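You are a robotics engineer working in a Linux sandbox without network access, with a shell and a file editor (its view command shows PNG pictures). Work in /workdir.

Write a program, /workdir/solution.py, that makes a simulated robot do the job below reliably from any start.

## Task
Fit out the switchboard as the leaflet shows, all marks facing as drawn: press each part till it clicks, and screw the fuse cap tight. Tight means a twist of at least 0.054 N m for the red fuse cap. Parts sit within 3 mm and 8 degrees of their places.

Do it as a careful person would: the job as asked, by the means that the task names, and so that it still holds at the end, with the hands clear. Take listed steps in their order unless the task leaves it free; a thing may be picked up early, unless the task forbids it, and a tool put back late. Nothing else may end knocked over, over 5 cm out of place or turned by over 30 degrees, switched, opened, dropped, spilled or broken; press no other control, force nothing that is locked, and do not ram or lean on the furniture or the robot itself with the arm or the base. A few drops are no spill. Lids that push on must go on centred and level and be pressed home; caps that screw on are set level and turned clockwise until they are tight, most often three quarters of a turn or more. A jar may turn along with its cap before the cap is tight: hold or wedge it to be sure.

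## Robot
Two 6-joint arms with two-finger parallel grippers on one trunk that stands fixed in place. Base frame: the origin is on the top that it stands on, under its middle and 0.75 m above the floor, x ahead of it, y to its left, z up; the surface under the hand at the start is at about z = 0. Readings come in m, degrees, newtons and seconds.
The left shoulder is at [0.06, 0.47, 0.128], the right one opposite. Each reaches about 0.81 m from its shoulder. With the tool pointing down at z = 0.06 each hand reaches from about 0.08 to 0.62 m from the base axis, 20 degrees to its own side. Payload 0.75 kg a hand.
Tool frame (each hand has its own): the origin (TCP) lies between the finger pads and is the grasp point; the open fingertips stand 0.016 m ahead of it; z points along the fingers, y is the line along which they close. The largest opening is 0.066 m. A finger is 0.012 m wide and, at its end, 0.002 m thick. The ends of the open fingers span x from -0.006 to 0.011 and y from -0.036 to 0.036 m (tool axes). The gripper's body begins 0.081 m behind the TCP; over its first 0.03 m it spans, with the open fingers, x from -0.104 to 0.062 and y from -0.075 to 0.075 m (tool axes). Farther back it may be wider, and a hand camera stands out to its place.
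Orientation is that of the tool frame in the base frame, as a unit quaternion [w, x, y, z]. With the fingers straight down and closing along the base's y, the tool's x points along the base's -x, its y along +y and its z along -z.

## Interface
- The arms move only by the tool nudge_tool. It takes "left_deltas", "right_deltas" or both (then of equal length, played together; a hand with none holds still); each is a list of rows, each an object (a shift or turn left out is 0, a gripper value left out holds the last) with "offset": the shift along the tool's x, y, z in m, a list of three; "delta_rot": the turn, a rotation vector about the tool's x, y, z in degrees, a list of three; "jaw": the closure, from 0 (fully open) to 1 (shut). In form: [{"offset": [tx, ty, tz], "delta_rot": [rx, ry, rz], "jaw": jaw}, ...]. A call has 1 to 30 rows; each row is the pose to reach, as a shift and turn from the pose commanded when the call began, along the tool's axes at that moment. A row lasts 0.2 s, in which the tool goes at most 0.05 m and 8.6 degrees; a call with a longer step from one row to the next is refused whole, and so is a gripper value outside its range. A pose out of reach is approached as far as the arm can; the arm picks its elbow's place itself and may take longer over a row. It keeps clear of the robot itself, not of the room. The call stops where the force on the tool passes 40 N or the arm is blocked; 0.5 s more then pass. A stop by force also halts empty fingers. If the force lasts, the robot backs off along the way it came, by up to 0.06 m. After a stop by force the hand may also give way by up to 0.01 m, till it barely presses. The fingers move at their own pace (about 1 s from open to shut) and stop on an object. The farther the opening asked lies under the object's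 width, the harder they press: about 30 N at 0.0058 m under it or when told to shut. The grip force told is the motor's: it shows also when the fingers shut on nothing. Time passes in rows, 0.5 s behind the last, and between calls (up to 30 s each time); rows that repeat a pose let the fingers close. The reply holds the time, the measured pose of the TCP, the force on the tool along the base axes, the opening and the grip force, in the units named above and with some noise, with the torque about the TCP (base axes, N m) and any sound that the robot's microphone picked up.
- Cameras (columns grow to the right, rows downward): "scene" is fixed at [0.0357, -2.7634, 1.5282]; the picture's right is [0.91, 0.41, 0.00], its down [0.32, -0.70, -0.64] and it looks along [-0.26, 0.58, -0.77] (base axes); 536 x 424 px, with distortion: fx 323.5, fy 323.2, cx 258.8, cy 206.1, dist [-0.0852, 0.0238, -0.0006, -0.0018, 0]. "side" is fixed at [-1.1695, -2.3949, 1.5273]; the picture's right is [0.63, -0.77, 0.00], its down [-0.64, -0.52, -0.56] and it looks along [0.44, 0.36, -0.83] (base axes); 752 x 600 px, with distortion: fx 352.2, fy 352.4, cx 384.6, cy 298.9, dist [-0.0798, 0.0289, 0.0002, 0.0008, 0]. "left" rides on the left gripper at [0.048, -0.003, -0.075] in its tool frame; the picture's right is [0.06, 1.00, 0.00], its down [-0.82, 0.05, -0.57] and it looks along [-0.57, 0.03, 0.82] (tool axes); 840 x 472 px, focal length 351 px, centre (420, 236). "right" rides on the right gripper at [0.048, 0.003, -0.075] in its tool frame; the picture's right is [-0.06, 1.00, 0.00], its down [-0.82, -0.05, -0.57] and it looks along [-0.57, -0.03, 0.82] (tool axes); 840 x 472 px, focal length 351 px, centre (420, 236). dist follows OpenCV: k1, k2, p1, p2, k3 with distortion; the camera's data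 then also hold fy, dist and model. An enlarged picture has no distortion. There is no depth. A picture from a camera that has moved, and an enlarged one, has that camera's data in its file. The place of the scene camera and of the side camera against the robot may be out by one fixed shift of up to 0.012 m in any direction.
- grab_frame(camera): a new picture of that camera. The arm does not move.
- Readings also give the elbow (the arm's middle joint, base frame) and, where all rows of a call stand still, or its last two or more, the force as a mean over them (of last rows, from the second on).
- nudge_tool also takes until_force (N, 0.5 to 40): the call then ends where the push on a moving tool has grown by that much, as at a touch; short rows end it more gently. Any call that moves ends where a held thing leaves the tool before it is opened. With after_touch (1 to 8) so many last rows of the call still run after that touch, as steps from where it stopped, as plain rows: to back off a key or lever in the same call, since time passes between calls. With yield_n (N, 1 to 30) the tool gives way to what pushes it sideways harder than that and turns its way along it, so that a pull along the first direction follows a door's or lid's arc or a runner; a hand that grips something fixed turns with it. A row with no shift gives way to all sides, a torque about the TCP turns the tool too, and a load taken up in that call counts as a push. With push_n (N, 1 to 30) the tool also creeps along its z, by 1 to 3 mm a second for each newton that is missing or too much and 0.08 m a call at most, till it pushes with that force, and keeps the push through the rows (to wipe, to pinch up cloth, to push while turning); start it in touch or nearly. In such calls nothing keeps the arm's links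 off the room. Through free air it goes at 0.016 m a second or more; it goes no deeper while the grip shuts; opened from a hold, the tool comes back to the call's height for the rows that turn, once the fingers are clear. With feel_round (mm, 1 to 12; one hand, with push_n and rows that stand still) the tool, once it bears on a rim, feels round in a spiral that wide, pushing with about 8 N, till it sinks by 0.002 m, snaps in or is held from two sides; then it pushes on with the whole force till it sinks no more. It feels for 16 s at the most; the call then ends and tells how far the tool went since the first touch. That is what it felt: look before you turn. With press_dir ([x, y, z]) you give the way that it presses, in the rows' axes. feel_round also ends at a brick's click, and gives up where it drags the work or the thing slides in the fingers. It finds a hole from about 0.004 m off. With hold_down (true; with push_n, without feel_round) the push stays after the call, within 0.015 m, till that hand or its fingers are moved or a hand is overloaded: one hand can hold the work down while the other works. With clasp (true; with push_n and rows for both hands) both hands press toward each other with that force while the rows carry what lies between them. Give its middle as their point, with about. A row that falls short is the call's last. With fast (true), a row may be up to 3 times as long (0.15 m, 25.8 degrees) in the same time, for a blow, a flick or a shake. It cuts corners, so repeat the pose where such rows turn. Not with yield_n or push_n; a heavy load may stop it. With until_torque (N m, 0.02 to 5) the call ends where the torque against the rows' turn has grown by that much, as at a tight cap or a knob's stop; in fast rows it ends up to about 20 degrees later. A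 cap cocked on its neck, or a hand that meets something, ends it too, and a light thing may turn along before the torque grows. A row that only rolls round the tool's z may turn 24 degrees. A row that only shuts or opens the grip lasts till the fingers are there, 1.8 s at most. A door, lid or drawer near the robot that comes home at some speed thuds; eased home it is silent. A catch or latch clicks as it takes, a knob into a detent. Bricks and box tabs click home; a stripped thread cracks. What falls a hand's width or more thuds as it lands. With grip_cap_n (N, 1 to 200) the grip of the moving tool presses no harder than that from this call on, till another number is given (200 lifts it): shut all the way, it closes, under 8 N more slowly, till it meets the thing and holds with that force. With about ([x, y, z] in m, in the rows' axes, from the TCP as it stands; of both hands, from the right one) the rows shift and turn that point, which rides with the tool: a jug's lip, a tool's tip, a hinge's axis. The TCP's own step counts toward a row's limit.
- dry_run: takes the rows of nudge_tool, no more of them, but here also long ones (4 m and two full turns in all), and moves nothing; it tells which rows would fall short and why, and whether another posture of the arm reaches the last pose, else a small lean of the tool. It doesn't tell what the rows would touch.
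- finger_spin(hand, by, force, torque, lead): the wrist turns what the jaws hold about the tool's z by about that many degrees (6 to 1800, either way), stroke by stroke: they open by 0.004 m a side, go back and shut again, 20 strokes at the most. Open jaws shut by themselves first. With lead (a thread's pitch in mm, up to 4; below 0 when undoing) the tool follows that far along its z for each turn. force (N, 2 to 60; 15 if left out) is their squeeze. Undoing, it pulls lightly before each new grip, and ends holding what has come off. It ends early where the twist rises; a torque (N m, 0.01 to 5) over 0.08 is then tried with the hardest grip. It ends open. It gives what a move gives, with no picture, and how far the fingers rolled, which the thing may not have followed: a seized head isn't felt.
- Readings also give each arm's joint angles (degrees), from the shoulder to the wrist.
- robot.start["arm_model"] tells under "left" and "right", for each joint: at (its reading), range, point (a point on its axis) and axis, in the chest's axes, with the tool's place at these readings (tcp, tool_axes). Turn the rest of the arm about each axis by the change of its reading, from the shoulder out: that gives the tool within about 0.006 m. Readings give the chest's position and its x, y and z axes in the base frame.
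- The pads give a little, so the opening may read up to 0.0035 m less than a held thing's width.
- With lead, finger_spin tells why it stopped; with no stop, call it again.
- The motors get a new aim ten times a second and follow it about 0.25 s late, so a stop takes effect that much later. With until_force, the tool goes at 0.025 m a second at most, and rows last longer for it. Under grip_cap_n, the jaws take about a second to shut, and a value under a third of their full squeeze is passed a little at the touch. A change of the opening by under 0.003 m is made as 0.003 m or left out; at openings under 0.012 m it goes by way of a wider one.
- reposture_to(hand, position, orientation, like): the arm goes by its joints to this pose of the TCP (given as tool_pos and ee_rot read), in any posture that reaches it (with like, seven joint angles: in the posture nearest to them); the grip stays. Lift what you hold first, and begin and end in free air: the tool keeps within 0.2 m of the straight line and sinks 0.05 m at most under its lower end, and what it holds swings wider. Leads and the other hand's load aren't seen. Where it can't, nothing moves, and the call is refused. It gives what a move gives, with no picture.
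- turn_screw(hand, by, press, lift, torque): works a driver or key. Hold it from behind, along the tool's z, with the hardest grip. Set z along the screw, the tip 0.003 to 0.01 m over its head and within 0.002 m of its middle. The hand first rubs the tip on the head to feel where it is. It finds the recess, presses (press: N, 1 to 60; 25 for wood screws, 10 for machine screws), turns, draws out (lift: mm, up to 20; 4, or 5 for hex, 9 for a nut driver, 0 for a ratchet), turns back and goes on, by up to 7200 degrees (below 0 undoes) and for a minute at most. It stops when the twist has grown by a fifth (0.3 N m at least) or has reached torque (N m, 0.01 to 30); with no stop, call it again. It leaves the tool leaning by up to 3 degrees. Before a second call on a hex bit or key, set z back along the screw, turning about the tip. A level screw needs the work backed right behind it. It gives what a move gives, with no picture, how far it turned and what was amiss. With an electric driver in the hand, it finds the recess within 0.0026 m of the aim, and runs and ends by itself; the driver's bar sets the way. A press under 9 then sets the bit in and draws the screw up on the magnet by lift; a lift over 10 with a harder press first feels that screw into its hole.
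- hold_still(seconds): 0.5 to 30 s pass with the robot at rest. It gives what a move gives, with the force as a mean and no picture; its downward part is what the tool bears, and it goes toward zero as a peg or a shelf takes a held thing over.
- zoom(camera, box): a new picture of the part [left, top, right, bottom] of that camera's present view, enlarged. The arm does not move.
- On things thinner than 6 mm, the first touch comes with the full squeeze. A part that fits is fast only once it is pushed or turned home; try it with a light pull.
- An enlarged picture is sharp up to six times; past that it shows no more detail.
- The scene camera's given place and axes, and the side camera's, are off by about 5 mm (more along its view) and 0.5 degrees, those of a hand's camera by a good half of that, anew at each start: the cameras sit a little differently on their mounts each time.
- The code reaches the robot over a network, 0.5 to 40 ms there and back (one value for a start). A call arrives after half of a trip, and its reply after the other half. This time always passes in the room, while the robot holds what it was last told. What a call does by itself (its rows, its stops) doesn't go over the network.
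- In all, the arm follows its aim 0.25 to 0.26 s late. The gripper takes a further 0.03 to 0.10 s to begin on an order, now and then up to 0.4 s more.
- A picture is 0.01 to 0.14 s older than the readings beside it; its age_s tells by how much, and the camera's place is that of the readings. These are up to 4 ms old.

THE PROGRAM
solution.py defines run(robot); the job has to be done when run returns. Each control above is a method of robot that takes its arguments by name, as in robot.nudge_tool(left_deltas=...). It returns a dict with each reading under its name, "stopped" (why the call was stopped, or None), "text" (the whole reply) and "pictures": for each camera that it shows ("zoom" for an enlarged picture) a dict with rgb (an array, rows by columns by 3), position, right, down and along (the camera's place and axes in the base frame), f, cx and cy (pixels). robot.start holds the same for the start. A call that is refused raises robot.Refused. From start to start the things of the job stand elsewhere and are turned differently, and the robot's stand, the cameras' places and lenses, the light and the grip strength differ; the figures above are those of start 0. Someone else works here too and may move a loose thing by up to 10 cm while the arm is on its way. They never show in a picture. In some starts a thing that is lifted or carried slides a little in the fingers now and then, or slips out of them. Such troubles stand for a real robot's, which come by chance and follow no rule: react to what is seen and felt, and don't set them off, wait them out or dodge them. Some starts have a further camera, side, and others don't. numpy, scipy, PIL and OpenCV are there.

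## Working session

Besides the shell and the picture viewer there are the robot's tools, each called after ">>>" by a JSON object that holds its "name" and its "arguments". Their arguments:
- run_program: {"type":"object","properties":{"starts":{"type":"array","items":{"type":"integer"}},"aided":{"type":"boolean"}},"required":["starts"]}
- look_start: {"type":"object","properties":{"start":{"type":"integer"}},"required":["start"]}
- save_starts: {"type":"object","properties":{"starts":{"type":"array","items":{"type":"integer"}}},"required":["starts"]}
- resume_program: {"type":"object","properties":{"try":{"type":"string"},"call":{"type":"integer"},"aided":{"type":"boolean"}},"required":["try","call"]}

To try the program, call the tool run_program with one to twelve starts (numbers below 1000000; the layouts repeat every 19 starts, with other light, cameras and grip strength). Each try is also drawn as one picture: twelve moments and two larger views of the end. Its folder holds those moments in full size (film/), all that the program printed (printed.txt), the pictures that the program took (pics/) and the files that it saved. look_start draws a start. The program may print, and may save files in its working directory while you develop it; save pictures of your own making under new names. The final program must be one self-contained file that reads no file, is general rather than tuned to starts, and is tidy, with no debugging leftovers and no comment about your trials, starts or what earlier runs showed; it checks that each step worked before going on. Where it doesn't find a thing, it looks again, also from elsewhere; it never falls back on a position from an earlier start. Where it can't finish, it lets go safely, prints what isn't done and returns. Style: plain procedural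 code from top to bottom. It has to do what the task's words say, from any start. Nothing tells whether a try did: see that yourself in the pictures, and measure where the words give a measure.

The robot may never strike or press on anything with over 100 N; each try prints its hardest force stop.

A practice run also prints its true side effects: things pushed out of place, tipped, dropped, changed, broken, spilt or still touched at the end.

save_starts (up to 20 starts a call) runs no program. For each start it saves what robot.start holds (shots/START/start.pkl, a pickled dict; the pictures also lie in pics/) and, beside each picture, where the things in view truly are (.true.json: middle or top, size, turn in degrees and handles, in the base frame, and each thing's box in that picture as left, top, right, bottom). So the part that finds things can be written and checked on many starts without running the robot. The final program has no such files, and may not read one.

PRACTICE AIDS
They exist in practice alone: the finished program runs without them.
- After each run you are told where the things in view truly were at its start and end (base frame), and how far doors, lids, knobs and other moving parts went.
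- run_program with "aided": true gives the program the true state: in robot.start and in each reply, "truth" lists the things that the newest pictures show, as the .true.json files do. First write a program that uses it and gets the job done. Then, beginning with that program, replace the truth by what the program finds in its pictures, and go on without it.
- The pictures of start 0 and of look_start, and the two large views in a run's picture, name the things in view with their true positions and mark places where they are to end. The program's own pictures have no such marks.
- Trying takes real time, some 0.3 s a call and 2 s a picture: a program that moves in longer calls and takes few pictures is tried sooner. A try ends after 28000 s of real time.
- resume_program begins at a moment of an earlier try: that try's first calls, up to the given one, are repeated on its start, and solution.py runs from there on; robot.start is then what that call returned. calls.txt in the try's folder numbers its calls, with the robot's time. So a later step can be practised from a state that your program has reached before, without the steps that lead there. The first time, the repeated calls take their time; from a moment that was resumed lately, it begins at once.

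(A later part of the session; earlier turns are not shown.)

```bash
cd /workdir && cat src/4_vision.py src/5_motion.py
```

```text
# ---------------------------------------------------------------- pictures

FINGER = np.array([  # height along the tool, span in x, inner and outer face
    [16.5, -2, 8.3, 0, 1.5], [0, -10, 11.5, 1.5, 8], [-16, -17, 14.5, 2.7, 17], [-34, -24.5, 18, 4, 25.5],
    [-47, -33, 27, 4.5, 29], [-58, -33, 27, 4.5, 30]])


def project(view, points):
    """Pixels of points given in the camera's frame."""
    return points[..., :2] / np.maximum(points[..., 2:], 1.0) * view.focal + view.centre


def pixels_of(view, points):
    return project(view, apply(inverse(view.pose), points))


def point_at(view, uv, z):
    """Where the line of sight of a pixel meets the height z."""
    ray = view.pose[:3, :3] @ np.r_[(uv - view.centre) / view.focal, 1]
    return view.pose[:3, 3] + ray * (z - view.pose[2, 3]) / ray[2]


def sample(image, uv):
    flat = uv.astype(np.float32).reshape(len(uv), -1, 2)
    values = cv2.remap(image, flat, None, cv2.INTER_LINEAR, borderMode=cv2.BORDER_REPLICATE)
    return values.reshape(uv.shape[:-1] + image.shape[2:])


def is_free(view, uv):
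    """Which pixels lie in the picture and are not covered by a finger."""
    inside = ((uv > 3) & (uv < np.array(view.free.shape[::-1]) - 4)).all(-1)
    u, v = np.moveaxis(np.where(inside[..., None], uv, 0).astype(int), -1, 0)
    return inside & (view.free[v, u] > 0)


def make_view(arm, picture):
    view = Record(image=cv2.GaussianBlur(picture["rgb"].astype(np.float32), (0, 0), 0.7), focal=picture["f"],
                  centre=np.array([picture["cx"], picture["cy"]]) - 0.5, pose=tool_pose(arm) @ arm.mount,
                  free=np.ones(picture["rgb"].shape[:2], np.uint8))
    for side in (-1, 1):
        corners = [[x, side * (arm.width / 2 + y), z + 1] for z, x0, x1, y0, y1 in FINGER
                   for x in (x0 - 1, x1 + 1) for y in (y0 - 1.5, y1 + 2.5)]
        outline = project(view, apply(inverse(arm.mount), np.array(corners)))
        cv2.fillConvexPoly(view.free, cv2.convexHull(outline.astype(np.int32)), 0)
    return view


def photograph(arm, point=None, span=None):
    """A picture of the hand camera: all of it, or an enlargement that spans so many mm round a point."""
    if point is None:
        return make_view(arm, job.robot.grab_frame(camera=arm.name)["pictures"][arm.name])
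    seen = apply(inverse(tool_pose(arm) @ arm.mount), point[None])[0]
    half = arm.size / 2 * np.clip(span * arm.focal / seen[2] / arm.size[1], 1 / 6, 0.95)
    middle = np.clip(project(arm, seen), half, arm.size - half)
    box = np.r_[middle - half, middle + half].astype(int).tolist()
    return make_view(arm, job.robot.zoom(camera=arm.name, box=box)["pictures"]["zoom"])


# ---------------------------------------------------------------- fitting shapes to edges

def ray_spans(hull, start, ray, shrink=0.0):
    """Where rays enter and leave a convex solid, in ray lengths."""
    height = start @ hull[:, :3].T - hull[:, 3] + shrink
    rate = ray @ hull[:, :3].T + 1e-12
    t = -height / rate
    return np.where(rate < 0, t, -1e9).max(-1), np.where(rate > 0, t, 1e9).min(-1)


def visible_edges(shape, eye):
    """Edge points of a shape that an eye in the shape's frame sees, and their directions."""
    sight = unit(eye - shape.points)
    a, b = (sight * shape.normal1).sum(1), (sight * shape.normal2).sum(1)
    i = np.flatnonzero(np.where(shape.smooth, a * b < 0, np.maximum(a, b) > 0.02))
    for solid in shape.solids:
        enter, leave = ray_spans(solid.hull, shape.points[i], eye - shape.points[i], 0.2)
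        i = i[np.maximum(enter, 0) >= np.minimum(leave, 1)]
    corner = shape.normal1[i] + shape.normal2[i]
    outward = unit(np.cross(shape.along[i], sight[i]))
    outward *= np.sign((outward * corner).sum(1))[:, None]
    rounded = np.where((a * b < 0)[i, None], outward, unit(corner)) - corner
    return shape.points[i] + shape.fillet[i, None] * rounded, shape.along[i]


def edge_pixels(view, shape, T):
    """Visible edge points with their pixels and the unit normals of the edges in the picture."""
    C = inverse(view.pose) @ T
    points, along = visible_edges(shape, inverse(C)[:3, 3])
    uv = project(view, apply(C, points))
    tangent = unit(project(view, apply(C, points + 0.1 * along)) - uv)
    return points, uv, tangent[:, ::-1] * [-1, 1]


def find_edges(view, shape, T, reach):
    """The four strongest steps in the picture across each expected edge point."""
    points, uv, normal = edge_pixels(view, shape, T)
    keep = is_free(view, uv)
    if keep.sum() < 12:
        return None
    points, uv, normal = points[keep], uv[keep], normal[keep]
    across = np.arange(-int(reach) - 2, int(reach) + 3)
    line = uv[:, None] + across[:, None] * normal[:, None]
    profile = sum(sample(view.image, line + k * normal[:, None, ::-1] * [1, -1]) for k in (-1.5, 0, 1.5)) / 3
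    slope = np.sqrt(((profile[:, 2:] - profile[:, :-2]) ** 2).mean(2))
    left, middle, right = slope[:, :-2], slope[:, 1:-1], slope[:, 2:]
    peak = np.where((middle >= left) & (middle > right), middle, 0)
    best = np.argsort(-peak, 1)[:, :4]
    place = across[2:-2] + 0.5 * (left - right) / np.minimum(left - 2 * middle + right, -1e-6)
    contrast = np.take_along_axis(peak / (profile[:, 2:-2].mean(2) + 25), best, 1)
    return Record(points=points, uv=uv, normal=normal, place=np.take_along_axis(place, best, 1),
                  weight=contrast ** 2 / (contrast ** 2 + 0.06 ** 2))


def match_edges(view, edges, T, spread):
    """Distance of each edge point to its best step, its weight, and how it changes with the pose."""
    world = apply(T, edges.points)
    seen = apply(inverse(view.pose), world)
    miss = edges.place - ((project(view, seen) - edges.uv) * edges.normal).sum(1)[:, None]
    weight = edges.weight / (1 + (miss / spread) ** 2) ** 2
    best = np.arange(len(miss)), weight.argmax(1)
    slope = np.c_[edges.normal, -(edges.normal * seen[:, :2]).sum(1) / seen[:, 2]]
    slope = slope * view.focal / seen[:, 2:] @ view.pose[:3, :3].T
    return miss[best], weight[best], np.c_[slope, np.radians(np.cross(world - T[:3, 3], slope))]


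def fit(views, shape, T, reaches=(8, 4, 2.5), doubt=(20,) * 6):
    """Pulls a pose onto the edges of the pictures. Gives the pose, the share of edges found, and its certainty."""
    guess, prior = T, np.diag(1 / np.square(doubt))
    for reach in reaches:
        found = [(view, find_edges(view, shape, T, 1.5 * reach)) for view in views]
        found = [(view, edges) for view, edges in found if edges]
        if not found:
            return guess, 0.0, prior
        for spread in reach * np.array([1, 0.7, 0.5, 0.5]):
            miss, weight, slope = map(np.concatenate, zip(*[match_edges(v, e, T, spread) for v, e in found]))
            weighted = slope.T * weight / spread ** 2
            certainty = weighted @ slope + prior
            T = moved(T, np.linalg.solve(certainty, weighted @ miss - prior @ difference(T, guess)))
    return T, weight.mean(), certainty


def reduced(view, scale, middle, half):
    """A smaller copy of the part of a picture round a pixel, with its edge strength in twelve directions."""
    size = (2 * np.multiply(half, scale)).astype(int).tolist()
    warp = np.c_[np.eye(2) * scale, (half - middle) * scale]
    image = cv2.warpAffine(cv2.GaussianBlur(view.image, (0, 0), 0.45 / scale), warp, size,
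                           borderMode=cv2.BORDER_REPLICATE)
    free = cv2.warpAffine(view.free, warp, size, flags=cv2.INTER_NEAREST)
    level = np.log(image + 25)
    gx, gy = cv2.Sobel(level, cv2.CV_32F, 1, 0) / 4, cv2.Sobel(level, cv2.CV_32F, 0, 1) / 4
    xx, xy, yy = (gx * gx).mean(2), (gx * gy).mean(2), (gy * gy).mean(2)
    strength, twice = (xx + yy) / (xx + yy + 0.06 ** 2) * free, np.arctan2(2 * xy, xx - yy)
    maps = np.array([cv2.GaussianBlur(strength * np.maximum(np.cos(twice - k * np.pi / 6), 0) ** 3, (0, 0), 0.8)
                     for k in range(12)])
    return Record(image=image, free=free, pose=view.pose, focal=view.focal * scale, centre=warp @ np.r_[view.centre, 1],
                  strength=strength, edges=(maps - maps.mean(0)) * free, gains=None)


def render(view, shape, T):
    """Rows, columns and paints of the pixels that a shape covers; its solids are stacked along z."""
    C = inverse(view.pose) @ T
    eye_height = inverse(C)[2, 3]
    canvas = np.zeros(view.free.shape, np.uint8)
    for solid in sorted(shape.solids, key=lambda s: -abs(s.level - eye_height)):
        outline = np.clip(16 * project(view, apply(C, solid.corners)), -1e5, 1e5).astype(np.int32)
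        cv2.fillConvexPoly(canvas, cv2.convexHull(outline), 1 + list(PAINTS).index(solid.paint), shift=4)
    v, u = np.nonzero(canvas)
    return v, u, canvas[v, u] - 1


def slide(view, shape, poses, reach):
    """Slides each pose over a reduced picture. Gives the poses at their best places, best first."""
    r = int(reach)
    maps = view.edges if view.gains is None else np.concatenate([view.edges, view.gains * 6])
    windows = np.lib.stride_tricks.sliding_window_view(np.pad(maps, ((0, 0), (2 * r, 2 * r), (2 * r, 2 * r))),
                                                       (2 * r + 1, 2 * r + 1), (1, 2))
    results = []
    for T in poses:
        _, uv, normal = edge_pixels(view, shape, T)
        direction = np.round(np.arctan2(normal[:, 1], normal[:, 0]) * 12 / np.pi).astype(int) % 12
        at = np.round(uv).astype(int) + r
        ok = ((at >= 0) & (at < windows.shape[2:0:-1])).all(1)
        total = windows[direction[ok], at[ok, 1], at[ok, 0]].sum(0)
        if view.gains is not None:
            v, u, paint = render(view, shape, T)
            some = (v % 4 == 0) & (u % 4 == 0)
            total += windows[12 + paint[some], v[some] + r, u[some] + r].sum(0)
        step = np.array(np.unravel_index(total.argmax(), total.shape))[::-1] - r
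        middle = apply(T, shape.middle[None])[0]
        target = point_at(view, pixels_of(view, middle[None])[0] + step, middle[2])
        results.append((total.max(), shift(*target - middle) @ T))
    return [T for _, T in sorted(results, key=lambda result: -result[0])]


# ---------------------------------------------------------------- keeping clear

def box(x, y, z, pose=np.eye(4)):
    """An obstacle from its spans along the axes of a pose."""
    low, high = np.array([x, y, z], float).T
    T, half = pose @ shift(*(low + high) / 2), (high - low) / 2
    return Record(to_box=inverse(T), half=half, middle=T[:3, 3], extent=abs(T[:3, :3]) @ half)


TABLE = box((-900, 900), (-900, 900), (-100, 0))
BOARD = box((-130, 180), (-440, 440), (-20, BOARD_TOP))
BOARD_FACE = box((-126, 176), (-436, 436), (BOARD_TOP - 0.1, BOARD_TOP))
CASE_BOX = box((-80, 80), (-118, 118), (0, CASE_TOP))
CLEATS = [box((-30, 30), (-133, 133), (0, 28)), box((-94, 94), (45, 95), (0, 28)), box((-94, 94), (-95, -45), (0, 28))]
LEAFLET = box((0, 200), (-250, 245), (-5, 305), shift(x=188) @ rot(Y, 26))
FIXTURES = [TABLE, BOARD, CASE_BOX, LEAFLET] + CLEATS


def hand_points(width):
    """Points on the hand in the tool's frame, each with the room it wants beyond itself."""
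    points = []
    for z in (16.5, 12, 7, 1, -6, -14, -24, -35, -47, -60, -72):
        x0, x1, y0, y1 = (np.interp(-z, -FINGER[:, 0], column) for column in FINGER[:, 1:].T)
        points += [[x, side * (width / 2 + y), z, max(0, (7 - z) * 0.07)]
                   for x in (x0, (x0 + x1) / 2, x1) for y in (y0, y1) for side in (-1, 1)]
    points += [[x, y, z, 8] for x in (-25, 18) for y in range(-75, 76, 15) for z in (-77, -98)]
    points += [[x, y, z, 9] for x, z in ((-38, -88), (44, -75), (59, -80), (-116, -120), (-106, -98), (-94, -96),
                                         (-75, -106), (-78, -138)) for y in (-18, 0, 18)]
    points += [[0, 0, z, 52] for z in (-140, -170, -200)]
    return np.array(points, float)


def distance_to(obstacles, points, room=0.0, far=40.0):
    """Least signed distance of each set of points to the obstacles, up to far."""
    flat = points.reshape(-1, 3)
    room = np.broadcast_to(room, points.shape[:-1]).ravel()
    least = np.full(len(flat), far)
    for b in obstacles:
        near = np.flatnonzero(flat[:, 2] - room < b.middle[2] + b.extent[2] + far)
        near = near[(abs(flat[near, :2] - b.middle[:2]) < b.extent[:2] + far + room[near, None]).all(1)]
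        out = abs(apply(b.to_box, flat[near])) - b.half
        gap = length(np.maximum(out, 0)) + np.minimum(out.max(1), 0) - room[near]
        least[near] = np.minimum(least[near], gap)
    return least.reshape(points.shape[:-1]).min(-1)


def boxes_of(part):
    """The larger solids of a part as obstacles."""
    return [box(*np.c_[s.corners.min(0), s.corners.max(0)], part.pose)
            for s in KINDS[part.name].shape.solids if s.z1 - s.z0 > 1]


def obstacles(but=None):
    """Fixtures, the robot's own stands, and all parts that are not in a hand."""
    base = job.arms[0].base
    stands = [box((-60, 60), (-60, 60), (-10, 130), base)]
    for arm in job.arms:
        for turn in (0, 45):
            foot = arm.base @ shift(*arm.shoulder[:2]) @ rot(Z, turn)
            stands += [box((-104, 104), (-44, 44), (-10, 22), foot), box((-44, 44), (-104, 104), (-10, 22), foot),
                       box((-58, 58), (-58, 58), (-10, 150), foot)]
    loose = [part for part in job.parts if part is not but and all(part is not arm.held for arm in job.arms)]
    return FIXTURES + stands + job.supports + [b for part in loose for b in boxes_of(part)]


def clearance(arm, q, width, things, far=40.0):
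    """Room round hand and forearm at each of the joint angles."""
    upper, fore, _, tool = links(arm, q + arm.offset)
    hand = hand_points(width)
    forearm = apply(arm.base @ fore, np.outer([150, 200, 250], UP))
    upper_arm = box((-45, 45), (-45, 45), (0, UPPER_ARM))
    return np.min([distance_to(things, apply(arm.base @ tool, hand[:, :3]), hand[:, 3], far),
                   distance_to([upper_arm], apply(inverse(upper) @ tool, hand[:, :3]), hand[:, 3], far),
                   distance_to(things, forearm, 45, far)], 0)


# ---------------------------------------------------------------- moving

def travel(arm, q, width=None):
    """Goes by the joints, in an arch that is high enough, after parking the other arm."""
    if np.isnan(q).any():
        return False
    for other in job.arms:
        if other is not arm and arm.side * q[0] < -1 and abs(other.q - home(other)).max() > 10:
            travel(other, home(other))
    if arm.command is None:
        anchor(arm, arm.q)
    things, s = obstacles(), np.linspace(0, 1, 31)[:, None]
    straight = arm.q + (q - arm.q) * s
    best = None
    for lift, fold in ((0, 0), (6, 0), (12, 6), (20, 5), (20, 20), (32, 15), (32, 35), (45, 45)):
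        path = straight + np.sin(np.pi * s) ** 0.7 * [0, -lift, fold, 0, 0, 0] if lift else straight
        room = clearance(arm, path, max(arm.width, width or 0), things)
        if arm.held:
            load = apply(tool_pose(arm, path) @ arm.in_hand, KINDS[arm.held.name].shape.corners)
            room = np.minimum(room, distance_to(things, load))
        wanted = np.minimum(25, np.minimum(room[0] + 60 * s[:, 0], room[-1] + 60 * s[::-1, 0]) - 3)
        lack = (wanted - room).max() + 100 * (not in_range(path[1:-1]).all() and lift > 0)
        if best is None or lack < best[0]:
            best = lack, path
        if lack <= 0:
            break
    return follow(arm, best[1], width=width)


def home(arm):
    return np.array([0, -25, 95, 0, 95, 0.0])


def straight_path(arm, start, end, count=12):
    step = difference(end, start)
    return joints_for(arm, np.array([moved(start, step * s) for s in np.linspace(0, 1, count)]))


def move_straight(arm, T, speed=80.0, width=None):
    path = straight_path(arm, tool_pose(arm), T)
    if np.isnan(path).any() or abs(np.diff(path, axis=0)).max() > 40:
        return False
    return follow(arm, path, speed, width)


def settle(arm, T, tolerance=0.7):
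    """Nudges the joints over their friction until the tool stands at a pose."""
    goal = joints_for(arm, T)
    aim = goal - sag(arm, goal)
    for attempt in range(7):
        miss = difference(T @ GRIP_POINT, tool_pose(arm) @ GRIP_POINT)
        if length(miss[:3] * [1, 1, 0.5]) < tolerance and length(miss[3:]) < 1.5 or arm.force[2] > 7:
            break
        lack = goal - arm.q
        aim = aim + 0.3 * lack
        push = aim + FRICTION * np.tanh(lack / 0.12)
        if not send(arm, np.array([push, push, aim])):
            break


def view_joints(arm, point, distance, tilts=(0, 15, 30), room=20):
    """Postures from which the camera sees a point between the fingers, and their lines of sight."""
    heading, tilt, spin = grid(np.arange(0, 360, 45), tilts, np.arange(0, 360, 30))
    line = rot(Y, -20)[:3, 2]
    T = shift(*point) @ rot(Z, heading) @ rot(Y, tilt) @ rot(Z, spin - heading) @ DOWN
    T = T @ shift(*-(arm.mount[:3, 3] + distance * line))
    q = joints_for(arm, T)
    ok = in_range(q) & (abs(q[:, 3]) < 100)
    ok[ok] = clearance(arm, q[ok], OPEN, obstacles()) > room
    return q[ok], T[ok, :3, :3] @ line


def effort(arm, q):
    """Roughly the seconds it takes to get to the joint angles."""
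    turn = abs(q - arm.q)
    other = any(o is not arm and abs(o.q - home(o)).max() > 10 for o in job.arms)
    return np.maximum(turn.max(-1), turn[..., 3:].sum(-1) * 0.7) / 36 + 3 * other


# ---------------------------------------------------------------- calibration

CALIBRATION_DOUBT = np.array([4, 3, 3, 4, 4, 4, 40, 80, 8, 0.5, 0.5, 3, 3, 3, 0.3, 0.3, 0.3])


def sight_case(arm, view, reach):
    """Looks for the case within reach pixels of where it should be, and refines the arm's calibration."""
    guesses = [CASE]
    if reach:
        turn, rise = grid([-12, -6, 0, 6, 12], [-20, 0, 20])
        small = reduced(view, 0.25, arm.size / 2, arm.size / 2)
        best = slide(small, CASE_SHAPE, CASE @ rot(Z, turn) @ shift(z=rise), reach / 4)[:3]
        guesses = [T @ shift(y=y) for T in best for y in (0, -22.6, 22.6)]
    fits = [fit([view], CASE_SHAPE, T, (12, 8, 4, 2.5)) for T in guesses]
    T, score, certainty = max(fits, key=lambda f: f[1])
    if score < 0.55:
        return False
    spread = 4 * np.linalg.inv(certainty) + np.diag([0.2, 0.2, 0.2, 0.08, 0.08, 0.08]) ** 2
    arm.sights.append((arm.q, inverse(view.pose) @ T, np.linalg.cholesky(np.linalg.inv(spread)).T))
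    q, seen, weights = map(np.array, zip(*arm.sights))

    def misfit(p):
        set_calibration(arm, p)
        miss = difference(tool_pose(arm, q) @ arm.mount @ seen, CASE)
        return np.r_[(weights @ miss[..., None]).ravel(), p / CALIBRATION_DOUBT]

    p = least_squares(misfit, arm.calibration, x_scale=CALIBRATION_DOUBT, loss="soft_l1", f_scale=2).x
    worst = abs(misfit(p)[:-17]).reshape(-1, 6).max(1)
    if len(worst) > 3 and worst.max() > 8:
        del arm.sights[worst.argmax()]
    return True


def calibrate(arm):
    """Pictures of the case from well spread postures give the arm's errors and its place."""
    visited = []
    for attempt in range(20):
        known = len(arm.sights)
        if known >= 9:
            return True
        point = CASE[:3, 3] + [0, 30 * arm.side + (not known) * 50 * (0, 1, -1)[attempt % 3], 0]
        q, line = view_joints(arm, point, 270 if known < 2 else 210, (0, 20, 40), 38 if known < 3 else 25)
        slant = angle_between(line, -UP)
        if known:
            novelty = np.min([length((q - v) * [2, 2, 2, 1.5, 1.5, 0.6]) for v in visited], 0)
            cost = 12 * effort(arm, q) - np.minimum(novelty, 25 + 25 * known) + 1000 * (slant > 40)
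        else:
            cost = slant + 0.2 * abs(q[:, 5]) + 0.2 * abs(q[:, 3])
        visited.append(q[cost.argmin()])
        travel(arm, visited[-1], OPEN)
        sight_case(arm, photograph(arm), 200 if not known else 60)
    return False
```

```bash
cd /workdir && cat src/6_finding.py src/7_handling.py
```

```text
# ---------------------------------------------------------------- recognising parts

def likeness(colours, paint):
    """How well colours fit a paint, from 0 to 1."""
    a, b, width, dim, bright = PAINTS[paint]
    chroma, span = -np.diff(np.log(colours + 8), axis=-1) - a, np.subtract(b, a)
    off = chroma - np.clip(chroma @ span / (span @ span), 0, 1)[..., None] * span
    level = colours.mean(-1)
    shade = np.maximum(0, np.maximum(dim - level, level - bright)) / 40
    return np.exp(-0.5 * (off ** 2).sum(-1) / width ** 2) * (0.15 + 0.85 * np.exp(-0.5 * shade ** 2))


def crosses(b, eye, rays, grow=0.0):
    """Which rays from the eye meet an obstacle that is grown by so much."""
    hull = np.c_[np.vstack([np.eye(3), -np.eye(3)]), np.tile(b.half + grow, 2)]
    enter, leave = ray_spans(hull, apply(b.to_box, eye[None])[0], rays @ b.to_box[:3, :3].T)
    return np.maximum(enter, 0) < leave


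def bare_likeness(eye, rays, colours):
    """How well colours fit the bare board, table or case along the rays."""
    grey = ~crosses(BOARD, eye, rays, -2) | crosses(CASE_BOX, eye, rays, 2)
    return np.maximum(likeness(colours, "wood") * crosses(BOARD, eye, rays, 3), likeness(colours, "table") * grey)


def pixel_rays(view):
    u, v = np.meshgrid(*map(np.arange, view.free.shape[::-1]))
    return np.dstack([(np.dstack([u, v]) - view.centre) / view.focal, np.ones(u.shape)]) @ view.pose[:3, :3].T


def patch(view, point, radius):
    """The picture round a point, with what each paint gains there over the bare background."""
    k = scale_at(view, point)
    spot = reduced(view, 1.3 / k, pixels_of(view, point[None])[0], np.full(2, radius * k))
    bare = np.log(bare_likeness(view.pose[:3, 3], pixel_rays(spot), spot.image) + 0.12)
    spot.gains = np.float32([(np.log(likeness(spot.image, paint) + 0.02) - bare) * spot.free / 17 for paint in PAINTS])
    return spot


def paint_evidence(spot, shape, T):
    v, u, paint = render(spot, shape, T)
    return spot.gains[paint, v, u].sum()


def scale_at(view, point):
    """Pixels per mm."""
    return view.focal / length(point - view.pose[:3, 3])


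def edge_evidence(view, shape, T):
    """Edges found less edges missed, in mm, and the share found."""
    spread = max(1.2, 0.35 * scale_at(view, T[:3, 3]))
    edges = find_edges(view, shape, T, 2 * spread)
    if not edges:
        return 0.0, 0.0
    weight = match_edges(view, edges, T, spread)[1]
    return 1.5 * (weight - 0.3).sum(), weight.mean()


def fit_part(view, shape, T, coarse=2.0, flat=False):
    """Fits a part that lies flat on something, or one that is free to tilt."""
    k = scale_at(view, T[:3, 3])
    reaches = [max(2.0, k * r) for r in (4, 2, 1, 0.5) if r <= coarse]
    return fit([view], shape, T, reaches, [5, 5, 0.2, 0.2, 0.2, 15] if flat else [5, 5, 2, 8, 8, 15])[0]


def ground_at(points):
    """Height of the fixed surface under points."""
    level = np.zeros(points.shape[:-1])
    for b in (BOARD, CASE_BOX):
        level[(abs(points[..., :2] - b.middle[:2]) < b.half[:2]).all(-1)] = b.middle[2] + b.half[2]
    return level


PATTERNS = [  # family, shape to search with, the paint that calls for it, its roll when it lies on its side
    ("narrow", make_shape(housing(NARROW, "white")), None, 84), ("wide", make_shape(housing(WIDE, "white")), None, 84),
    ("narrow", make_shape(housing(NARROW, "white") + [block(35, 17, 12, 14.2, "white", fillet=0.9)]), "red", 84),
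    ("narrow", make_shape(housing(NARROW, "white") + [block(35, 17, 12, 14.2, "red", fillet=0.9)]), "red", 84),
    ("narrow", KINDS["charging port"].shape, "blue", 84), ("narrow", KINDS["bell push"].shape, "green", 84),
    ("narrow", KINDS["fuse holder"].shape, "black", 90),
    ("knob", make_shape([disc(28, 0, 16, "blue", fillet=0.8)]), "blue", 90),
    ("cap", make_shape([disc(19.7, 0, 24, "red", fillet=0.6)]), "red", 90),
    ("link", KINDS["fuse link"].shape, None, 90), ("stand", KINDS["link in its stand"].shape, None, 0)]


def ways_to_lie(family, shape, side, eye, point):
    """Groups of poses on the line of sight to a point, each with whether the part then lies flat."""
    square = family in ("narrow", "wide")
    ring = point + np.c_[np.cos(np.arange(8) * np.pi / 4), np.sin(np.arange(8) * np.pi / 4), np.zeros(8)] * 22
    levels = np.unique(ground_at(ring))

    def poses(leans, level, rise=0):
        yaw, pitch, roll = np.array([(yaw, pitch, roll) for pitch, roll in leans for yaw in range(0, 360, 15)
                                     if yaw < (360 if square and (pitch or roll % 180) else 180)
                                     and (square or roll or not yaw)]).T
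        T = rot(Z, yaw) @ rot(Y, pitch) @ rot(X, roll) @ shift(*-shape.middle)
        z = level + rise - apply(T, shape.corners)[..., 2].min(-1)
        return shift(*(eye + np.outer((z - eye[2]) / (point[2] - eye[2]), point - eye)).T) @ T

    if family in ("link", "stand"):
        return [(poses([(0, side)], level), True) for level in levels]
    flat = [(0, 0), (0, side)] + [(0, 180)] * square
    leaning = [(0, 42), (0, 65), (0, 105), (0, 125), (17, 88), (-17, 88), (75, 0)] if square \
        else [(0, 33), (0, 62), (0, 118), (0, 147)]
    return [(poses([lean], level), True) for lean in flat for level in levels] + [(poses(leaning, levels[0]), False)]


def variants(family):
    """The parts of a family, each in the ways round that its outline can't tell apart."""
    turns = {"narrow": rot(Z, [0, 180]), "wide": rot(Z, [0, 90, 180, 270]),
             "knob": [*rot(Z, np.arange(0, 360, 15)), *shift(z=16) @ rot(X, 180) @ rot(Z, np.arange(0, 360, 15))],
             "cap": [np.eye(4), shift(z=24) @ rot(X, 180)]}.get(family, [np.eye(4)])
    return [(name, turn) for name, kind in KINDS.items() if kind.family == family
            for turn in turns[:1 if kind.symmetry == 2 else None]]


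def middle_of(part):
    return apply(part.pose, KINDS[part.name].shape.middle[None])[0]


def weigh(view, spot, family, T, flat, trials=3):
    """Fits the likeliest parts of a family at about a pose. Gives them, the best first."""
    options = []
    for name, turn in variants(family):
        shape = KINDS[name].shape
        options.append(Record(name=name, pose=T @ turn, flat=flat, evidence=paint_evidence(spot, shape, T @ turn)
                              + edge_evidence(view, shape, T @ turn)[0]))
    options.sort(key=lambda o: -o.evidence)
    if family == "knob":
        options = [options[0], next(o for o in options if o.pose[:3, 2] @ options[0].pose[:3, 2] < 0)]
    for option in options[:trials]:
        shape = KINDS[option.name].shape
        option.pose = fit_part(view, shape, option.pose, 1, flat)
        edges, option.share = edge_evidence(view, shape, option.pose)
        option.evidence = paint_evidence(spot, shape, option.pose) + edges
    return sorted(options[:trials], key=lambda o: -o.evidence) + options[trials:]


def unlikeliness(shape, T, flat):
    """Counts against a pose in which a part would lean, hover, or stick in something."""
    points = apply(T, shape.points)
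    gap = distance_to([TABLE, BOARD, CASE_BOX], points)
    on_step = np.ptp(ground_at(points)) > 0
    return min(60, 2 * gap ** 2) + (0 if flat else 12 if on_step else 40)


def recognise(view, point, reach=14, known=None):
    """The part that best explains the picture near a point, or None. A known part narrows the search."""
    spot = patch(view, point, 34 + reach)
    guesses = []

    def guess(family, shape, T, flat):
        T = fit_part(view, shape, T, 2, flat)
        evidence = edge_evidence(view, shape, T)[0] + paint_evidence(spot, shape, T)
        return evidence - unlikeliness(shape, T, flat), family, T, flat

    for family, shape, paint, side in PATTERNS:
        if known and family.replace("stand", "link") != KINDS[known.name].family:
            continue
        if not paint or (spot.gains[list(PAINTS).index(paint)] > 0.08).sum() >= 25:
            found = [guess(family, shape, T, flat)
                     for poses, flat in ways_to_lie(family, shape, side, view.pose[:3, 3], point)
                     for T in slide(spot, shape, poses, 1.3 * reach)[:2 if flat else 5]]
            guesses += sorted(found, key=lambda f: -f[0])[:2]
    guesses.sort(key=lambda g: -g[0])
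    guesses = [g for g in guesses[:4] if g[0] > guesses[0][0] - 120]
    if known:
        guesses.append(guess(KINDS[known.name].family, KINDS[known.name].shape, known.pose, known.flat))
    results = [weigh(view, spot, *g[1:]) for g in guesses]
    options = max(results, key=lambda r: r[0].evidence - unlikeliness(KINDS[r[0].name].shape, r[0].pose, r[0].flat))
    part = options[0]
    part.in_stand = part.name == "link in its stand"
    if part.in_stand:
        part.name = "fuse link"
    part.doubts = {o.name: part.evidence - o.evidence for o in reversed(options)}
    return part if part.evidence > (15 if part.name == "fuse link" else 45) and part.share > 0.33 else None


# ---------------------------------------------------------------- searching the bench

AREA = np.stack(np.meshgrid(np.arange(-260.0, 290, 2), np.arange(-610.0, 520, 2), 20.0, indexing="ij"), -1)[:, :, 0]


def look_at(point, distance, span=None, sight=-UP):
    """A picture of a point by the hand that gets there most easily, as near to a line of sight as it can."""
    options = []
    for arm in job.arms:
        q, line = view_joints(arm, point, distance, (0, 15, 30, 45))
        if len(q) and not arm.held:
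            cost = effort(arm, q) + 0.15 * angle_between(line, sight) + (not span) * 6 * abs(tool_pose(arm, q)[:, 0, 1])
            options.append((cost.min() + 3 * (arm.side * (point[1] - arm.base[1, 3]) < -60), arm, q[cost.argmin()]))
    if not options:
        return None
    _, arm, q = min(options, key=lambda option: option[0])
    travel(arm, q, OPEN)
    return photograph(arm, point, span) if span else photograph(arm)


def clues(view):
    """Where a picture shows edges or colours that nothing known accounts for, and how far it can be trusted."""
    half = np.array(view.free.shape[::-1]) / 2
    small = reduced(view, 0.5, half, half)
    eye, rays = view.pose[:3, 3], pixel_rays(small)
    open_ground = small.free > 0
    for b in obstacles():
        if b is not TABLE and b is not BOARD:
            open_ground &= ~crosses(b, eye, rays, 4)
    rim = crosses(BOARD, eye, rays, 4) & ~crosses(BOARD_FACE, eye, rays)
    odd = cv2.erode(np.float32(bare_likeness(eye, rays, small.image) < 0.2), np.ones((3, 3)))
    clue = np.maximum(odd, np.clip((small.strength - 0.7) / 0.15, 0, 1) * ~rim)
    uv = pixels_of(small, AREA)
    sight = eye - AREA
    trust = is_free(small, uv) * np.clip(unit(sight)[..., 2] - 0.6, 0, 1) * (length(sight) < 450)
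    return sample(np.float32(clue * open_ground), uv) * trust, sample(np.float32(open_ground), uv) * trust


def clue_map(views):
    clue, trust = np.sum([clues(view) for view in views], 0)
    return cv2.morphologyEx(np.float32(clue / (trust + 0.03)), cv2.MORPH_CLOSE,
                            cv2.getStructuringElement(cv2.MORPH_ELLIPSE, (9, 9)))


def footprint(part, margin):
    """The cells of the area that a part covers."""
    corners = apply(part.pose, KINDS[part.name].shape.corners)[:, :2]
    cells = cv2.convexHull(((corners - AREA[0, 0, :2]) / 2)[:, ::-1].round().astype(np.int32))
    mask = cv2.fillConvexPoly(np.zeros(AREA.shape[:2], np.uint8), cells, 1)
    return cv2.polylines(mask, [cells], True, 1, int(margin)) > 0


def add_part(part):
    """Enters a part that was seen, in place of any that was thought to lie there."""
    if not part:
        return
    if part.name == "cover":
        job.supports.append(box((-88, 88), (-118, 118), (-26, 0), part.pose))
    if part.name == "fuse link" and part.in_stand:
        job.supports.append(box((-9, 9), (-9, 9), (-16, -4), part.pose))
    part.fitted, part.shunned = False, 0
    job.parts = [p for p in job.parts if p.fitted or length(middle_of(p) - middle_of(part)) > 14] + [part]


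def locate_cover(views):
    """The cover where the pictures show it best, or None."""
    shape, guesses = KINDS["cover"].shape, []
    for view in views:
        half = np.array(view.free.shape[::-1]) / 2
        poses = shift(*point_at(view, half, 24)) @ rot(Z, np.arange(0, 180, 6))
        for T in slide(reduced(view, 0.2, half, half), shape, poses, 50)[:2]:
            T = fit([view], shape, T, (16, 8, 4))[0]
            guesses.append((edge_evidence(view, shape, T)[0], T))
    best = max(guesses, key=lambda guess: guess[0])[1]
    fits = [fit(views, shape, best @ shift(x, y), (8, 4, 2.5))
            for x, y in ((0, 0), (0, 27), (0, -27), (18, 0), (-18, 0))]
    T, share, _ = max(fits, key=lambda f: f[1])
    return Record(name="cover", pose=T, flat=False, doubts={"cover": 0}, share=share) if share > 0.45 else None


def search(points, faintest=0.3):
    """Looks over the bench at some points, then closely at every spot that is not accounted for."""
    views = [view for view in (look_at(point, 260) for point in points) if view]
    if not views:
        return
    if not any(part.name == "cover" for part in job.parts):
        add_part(locate_cover(views))
    clue, last = clue_map(views), points[-1]
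    for attempt in range(40):
        heat = cv2.GaussianBlur(clue, (0, 0), 5)
        peaks = AREA[(heat >= cv2.dilate(heat, np.ones((11, 11)))) & (heat > faintest)]
        if not len(peaks):
            break
        last = peaks[length(peaks - last).argmin()]
        view = look_at(last, 160, 100)
        part = view and recognise(view, last, 18)
        add_part(part)
        if part:
            clue[footprint(part, 9)] = 0
        clue[length(AREA - last) < (8 if part else 22)] = 0


# ---------------------------------------------------------------- choosing grasps

def fan(contact, closing, leans, width, cost=0.0):
    """Grasps that close along the y axis of a frame and lean about it; lean 0 comes from its top."""
    return [(shift(*contact) @ closing @ rot(Y, lean) @ DOWN @ inverse(GRIP_POINT), width, cost, abs(lean))
            for lean in leans]


def make_grip(fans, turns, rests):
    """The grasps of a family, the turns that leave its outline the same, and the ways to set it down."""
    poses, widths, costs, leans = map(np.array, zip(*sum(fans, [])))
    return Record(poses=poses, widths=widths, costs=costs, leans=leans, turns=np.array(turns), rests=np.array(rests))


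ENDS, SIDES, FACES = rot(Z, 90), np.eye(4), rot(X, 90)
ALL_ROUND, ANY_TURN = range(-180, 180, 6), rot(Z, np.arange(0, 360, 15))
FROM_BELOW = [lean for lean in ALL_ROUND if abs(lean) >= 114]
GRIPS = {
    "narrow": make_grip([fan((0, 0, 6.5), ENDS, ALL_ROUND, 45), fan((0, 0, -9), ENDS, FROM_BELOW, 36, 1),
                         fan((0, 0, 6.5), SIDES, range(-36, 37, 12), NARROW, 4),
                         fan((12, 0, 6), SIDES, range(42, 139, 12), NARROW, 4),
                         fan((0, 0, -9), SIDES, range(-180, -140, 12), 19, 4),
                         fan((0, 0, -2), FACES, range(-180, 180, 15), 33, 8)],
                        rot(Z, [0, 180]), rot(X, [0, 84, -84, 180])),
    "wide": make_grip([fan((0, 0, 6.5), ENDS, ALL_ROUND, 45), fan((0, 0, -9), ENDS, FROM_BELOW, 39, 1)],
                      rot(Z, [0, 90, 180, 270]), rot(X, [0, 84, -84])),
    "knob": make_grip([fan((0, 0, 8), SIDES, ALL_ROUND, 28), fan((9, 0, 8), FACES, range(60, 121, 15), 16, 8)],
                      ANY_TURN, rot(Y, [0, 90, -90])),
    "cap": make_grip([fan((0, 0, 13), SIDES, ALL_ROUND, 20), fan((0, 0, 12), FACES, range(60, 121, 15), 24, 6)],
                     ANY_TURN, rot(Y, [0, 90, -90])),
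    "link": make_grip([fan((0, 0, 10), SIDES, range(-96, 97, 6), 6)],
                      [*ANY_TURN, *ANY_TURN @ rot(X, 180)], rot(Y, [90, -90])),
    "cover": make_grip([fan((0, 0, 8.5), ENDS, range(-12, 13, 6), 32)], rot(Z, [0, 180]), [np.eye(4)])}
STANDOFF, PLAY = 45.0, 14.0


def strain(arm, T):
    """What it costs to work at tool poses: their slant and an awkward posture; infinite out of reach."""
    q, behind, above = (joints_for(arm, P) for P in (T, T @ shift(z=-STANDOFF), shift(z=STANDOFF + 8) @ T))
    slant = angle_between(T[..., :3, 2], -UP)
    cost = (slant / 30) ** 2 + (np.maximum(slant - 48, 0) / 5) ** 2 + (np.maximum(45 - q[..., 2], 0) / 12) ** 2 \
        + (np.maximum(35 - q[..., 4], 0) / 10) ** 2 + (q[..., 3] / 90) ** 2 + (q[..., 5] / 170) ** 4
    return np.where(in_range(q) & in_range(behind) & in_range(above) & (slant < 64), cost, np.inf)


def crowding(room):
    return np.where(room > -3, np.maximum(3.0 - room, 0) ** 3 / 2, np.inf)


def working_cost(arm, T, widths, things, plays=(PLAY, PLAY / 2)):
    """The strain at tool poses and the cost of coming close to things there; also how wide to open."""
    cost = strain(arm, T)
    widths = np.broadcast_to(widths, cost.shape)
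    opening = widths.astype(float)
    for width in np.unique(widths[np.isfinite(cost)]):
        chosen = np.isfinite(cost) & (widths == width)
        q = joints_for(arm, T[chosen][:, None] @ shift(z=[0, -15, -STANDOFF]))
        costs = [crowding(clearance(arm, q, width + play, things, 4).min(-1)) + 5 * i for i, play in enumerate(plays)]
        cost[chosen] += np.min(costs, 0)
        opening[chosen] += np.array(plays)[np.argmin(costs, 0)]
    return cost, opening


def rest_poses(part):
    """Poses in which a part can be set down on free, level ground within easy reach."""
    shape, rests = KINDS[part.name].shape, GRIPS[KINDS[part.name].family].rests
    spots = np.c_[np.transpose(grid(np.arange(-230, 121, 15.0), np.arange(-400, 401, 15.0))), np.zeros(24 * 54)]
    spots[:, 2] = ground_at(spots)
    level = np.ptp(ground_at(spots[:, None] + 30 * rot(Z, np.arange(0, 360, 45))[:, :3, 0]), axis=1) == 0
    things = [b for b in obstacles(but=part) if b is not TABLE and b is not BOARD]
    room = distance_to(things, spots[:, None] + 15 * UP, far=75)
    chosen = []
    for side in (-1, -1, 0, 0, 1, 1):
        ideal = job.arms[0].base[:3, 3] + [185 + 45 * abs(side), 210 * side, 0]
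        cost = length(spots - ideal) + 4 * (75 - room) + 1e4 * (~level | (room < 40) | (spots[:, 2] > BOARD_TOP))
        chosen.append(spots[(cost + sum(1e3 * (length(spots - c) < 50) for c in chosen)).argmin()])
    lying = [shift(z=-apply(T, shape.corners)[:, 2].min()) @ T for T in rests @ shift(*-shape.middle)]
    return np.array([shift(*spot) @ rot(Z, yaw) @ T for spot in chosen for yaw in range(0, 360, 20) for T in lying])


def like_poses(name, T):
    symmetry = KINDS[name].symmetry
    turns = rot(Z, np.arange(0, 360, 360 / symmetry)) if symmetry else GRIPS[KINDS[name].family].turns
    return T @ turns


def plan_move(part, goal):
    """The grasp to take a part with, and its next pose: the goal, or a rest from which a better grasp is had."""
    grip, things = GRIPS[KINDS[part.name].family], obstacles(but=part)
    grasps, goals, rests = grip.turns[:, None] @ grip.poses, like_poses(part.name, goal), rest_poses(part)
    upright = (grip.leans <= (54 if part.name == "fuse link" else 12)) & (grip.costs == 0)
    picking, opening = np.stack([working_cost(arm, part.pose @ grasps, grip.widths, things) for arm in job.arms], 1)
    picking += grip.costs + part.shunned
    fitting = np.full((2, len(goals), *grasps.shape[:2]), np.inf)
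    fitting[..., upright] = (grip.leans[upright] / 8) ** 2 + np.array([
        2 * working_cost(arm, goals[:, None, None] @ grasps[:, upright], grip.widths[upright], things, [4])[0]
        for arm in job.arms])
    at_rest = rests[:, None] @ grip.poses
    resting = np.array([strain(arm, at_rest) for arm in job.arms]) + ground_cost(at_rest, rests, grip) + grip.costs
    finish, checked = fitting.min((1, 2)), set()
    while True:
        holding = finish
        for step in range(3):
            onward = (resting + holding[:, None]).min((0, 2)) + 12
            holding = np.minimum(finish, (resting + onward[:, None]).min(1))
        relaying = resting + onward[:, None]
        total = picking + np.minimum(fitting.min(1), relaying.min(1)[:, None])
        a, t, g = np.unravel_index(total.argmin(), total.shape)
        if not np.isfinite(total[a, t, g]):
            return None
        move = Record(arm=job.arms[a], choice=(a, t, g), grasp=grasps[t, g], width=grip.widths[g], cost=total[a, t, g],
                      opening=opening[a, t, g], final=fitting[a, :, t, g].min() <= relaying[a, :, g].min())
        if move.final:
            move.target = goals[fitting[a, :, t, g].argmin()]
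            return move
        move.target, stops = rests[relaying[a, :, g].argmin()] @ inverse(grip.turns[t]), []
        while not stops or len(stops) < 8 and holding[a, g] < finish[a, g]:
            p = relaying[a, :, g].argmin()
            stops.append((a, p))
            a, g = np.unravel_index((resting[:, p] + holding).argmin(), holding.shape)
            stops.append((a, p))
        if checked.issuperset(stops):
            return move
        for a, p in set(stops) - checked:
            resting[a, p] = working_cost(job.arms[a], at_rest[p], grip.widths, things)[0] + grip.costs
        checked.update(stops)


def ground_cost(T, rests, grip):
    """What it costs to come close to the ground with each grasp at each rest."""
    count = len(grip.rests)
    hands = np.array([hand_points(min(width + PLAY, OPEN)) for width in grip.widths])
    height = (apply(T[:count], hands[..., :3])[..., 2] - hands[..., 3]).min(-1) - ground_at(rests[:1, :3, 3])
    return np.tile(crowding(height), (len(rests) // count, 1))
```

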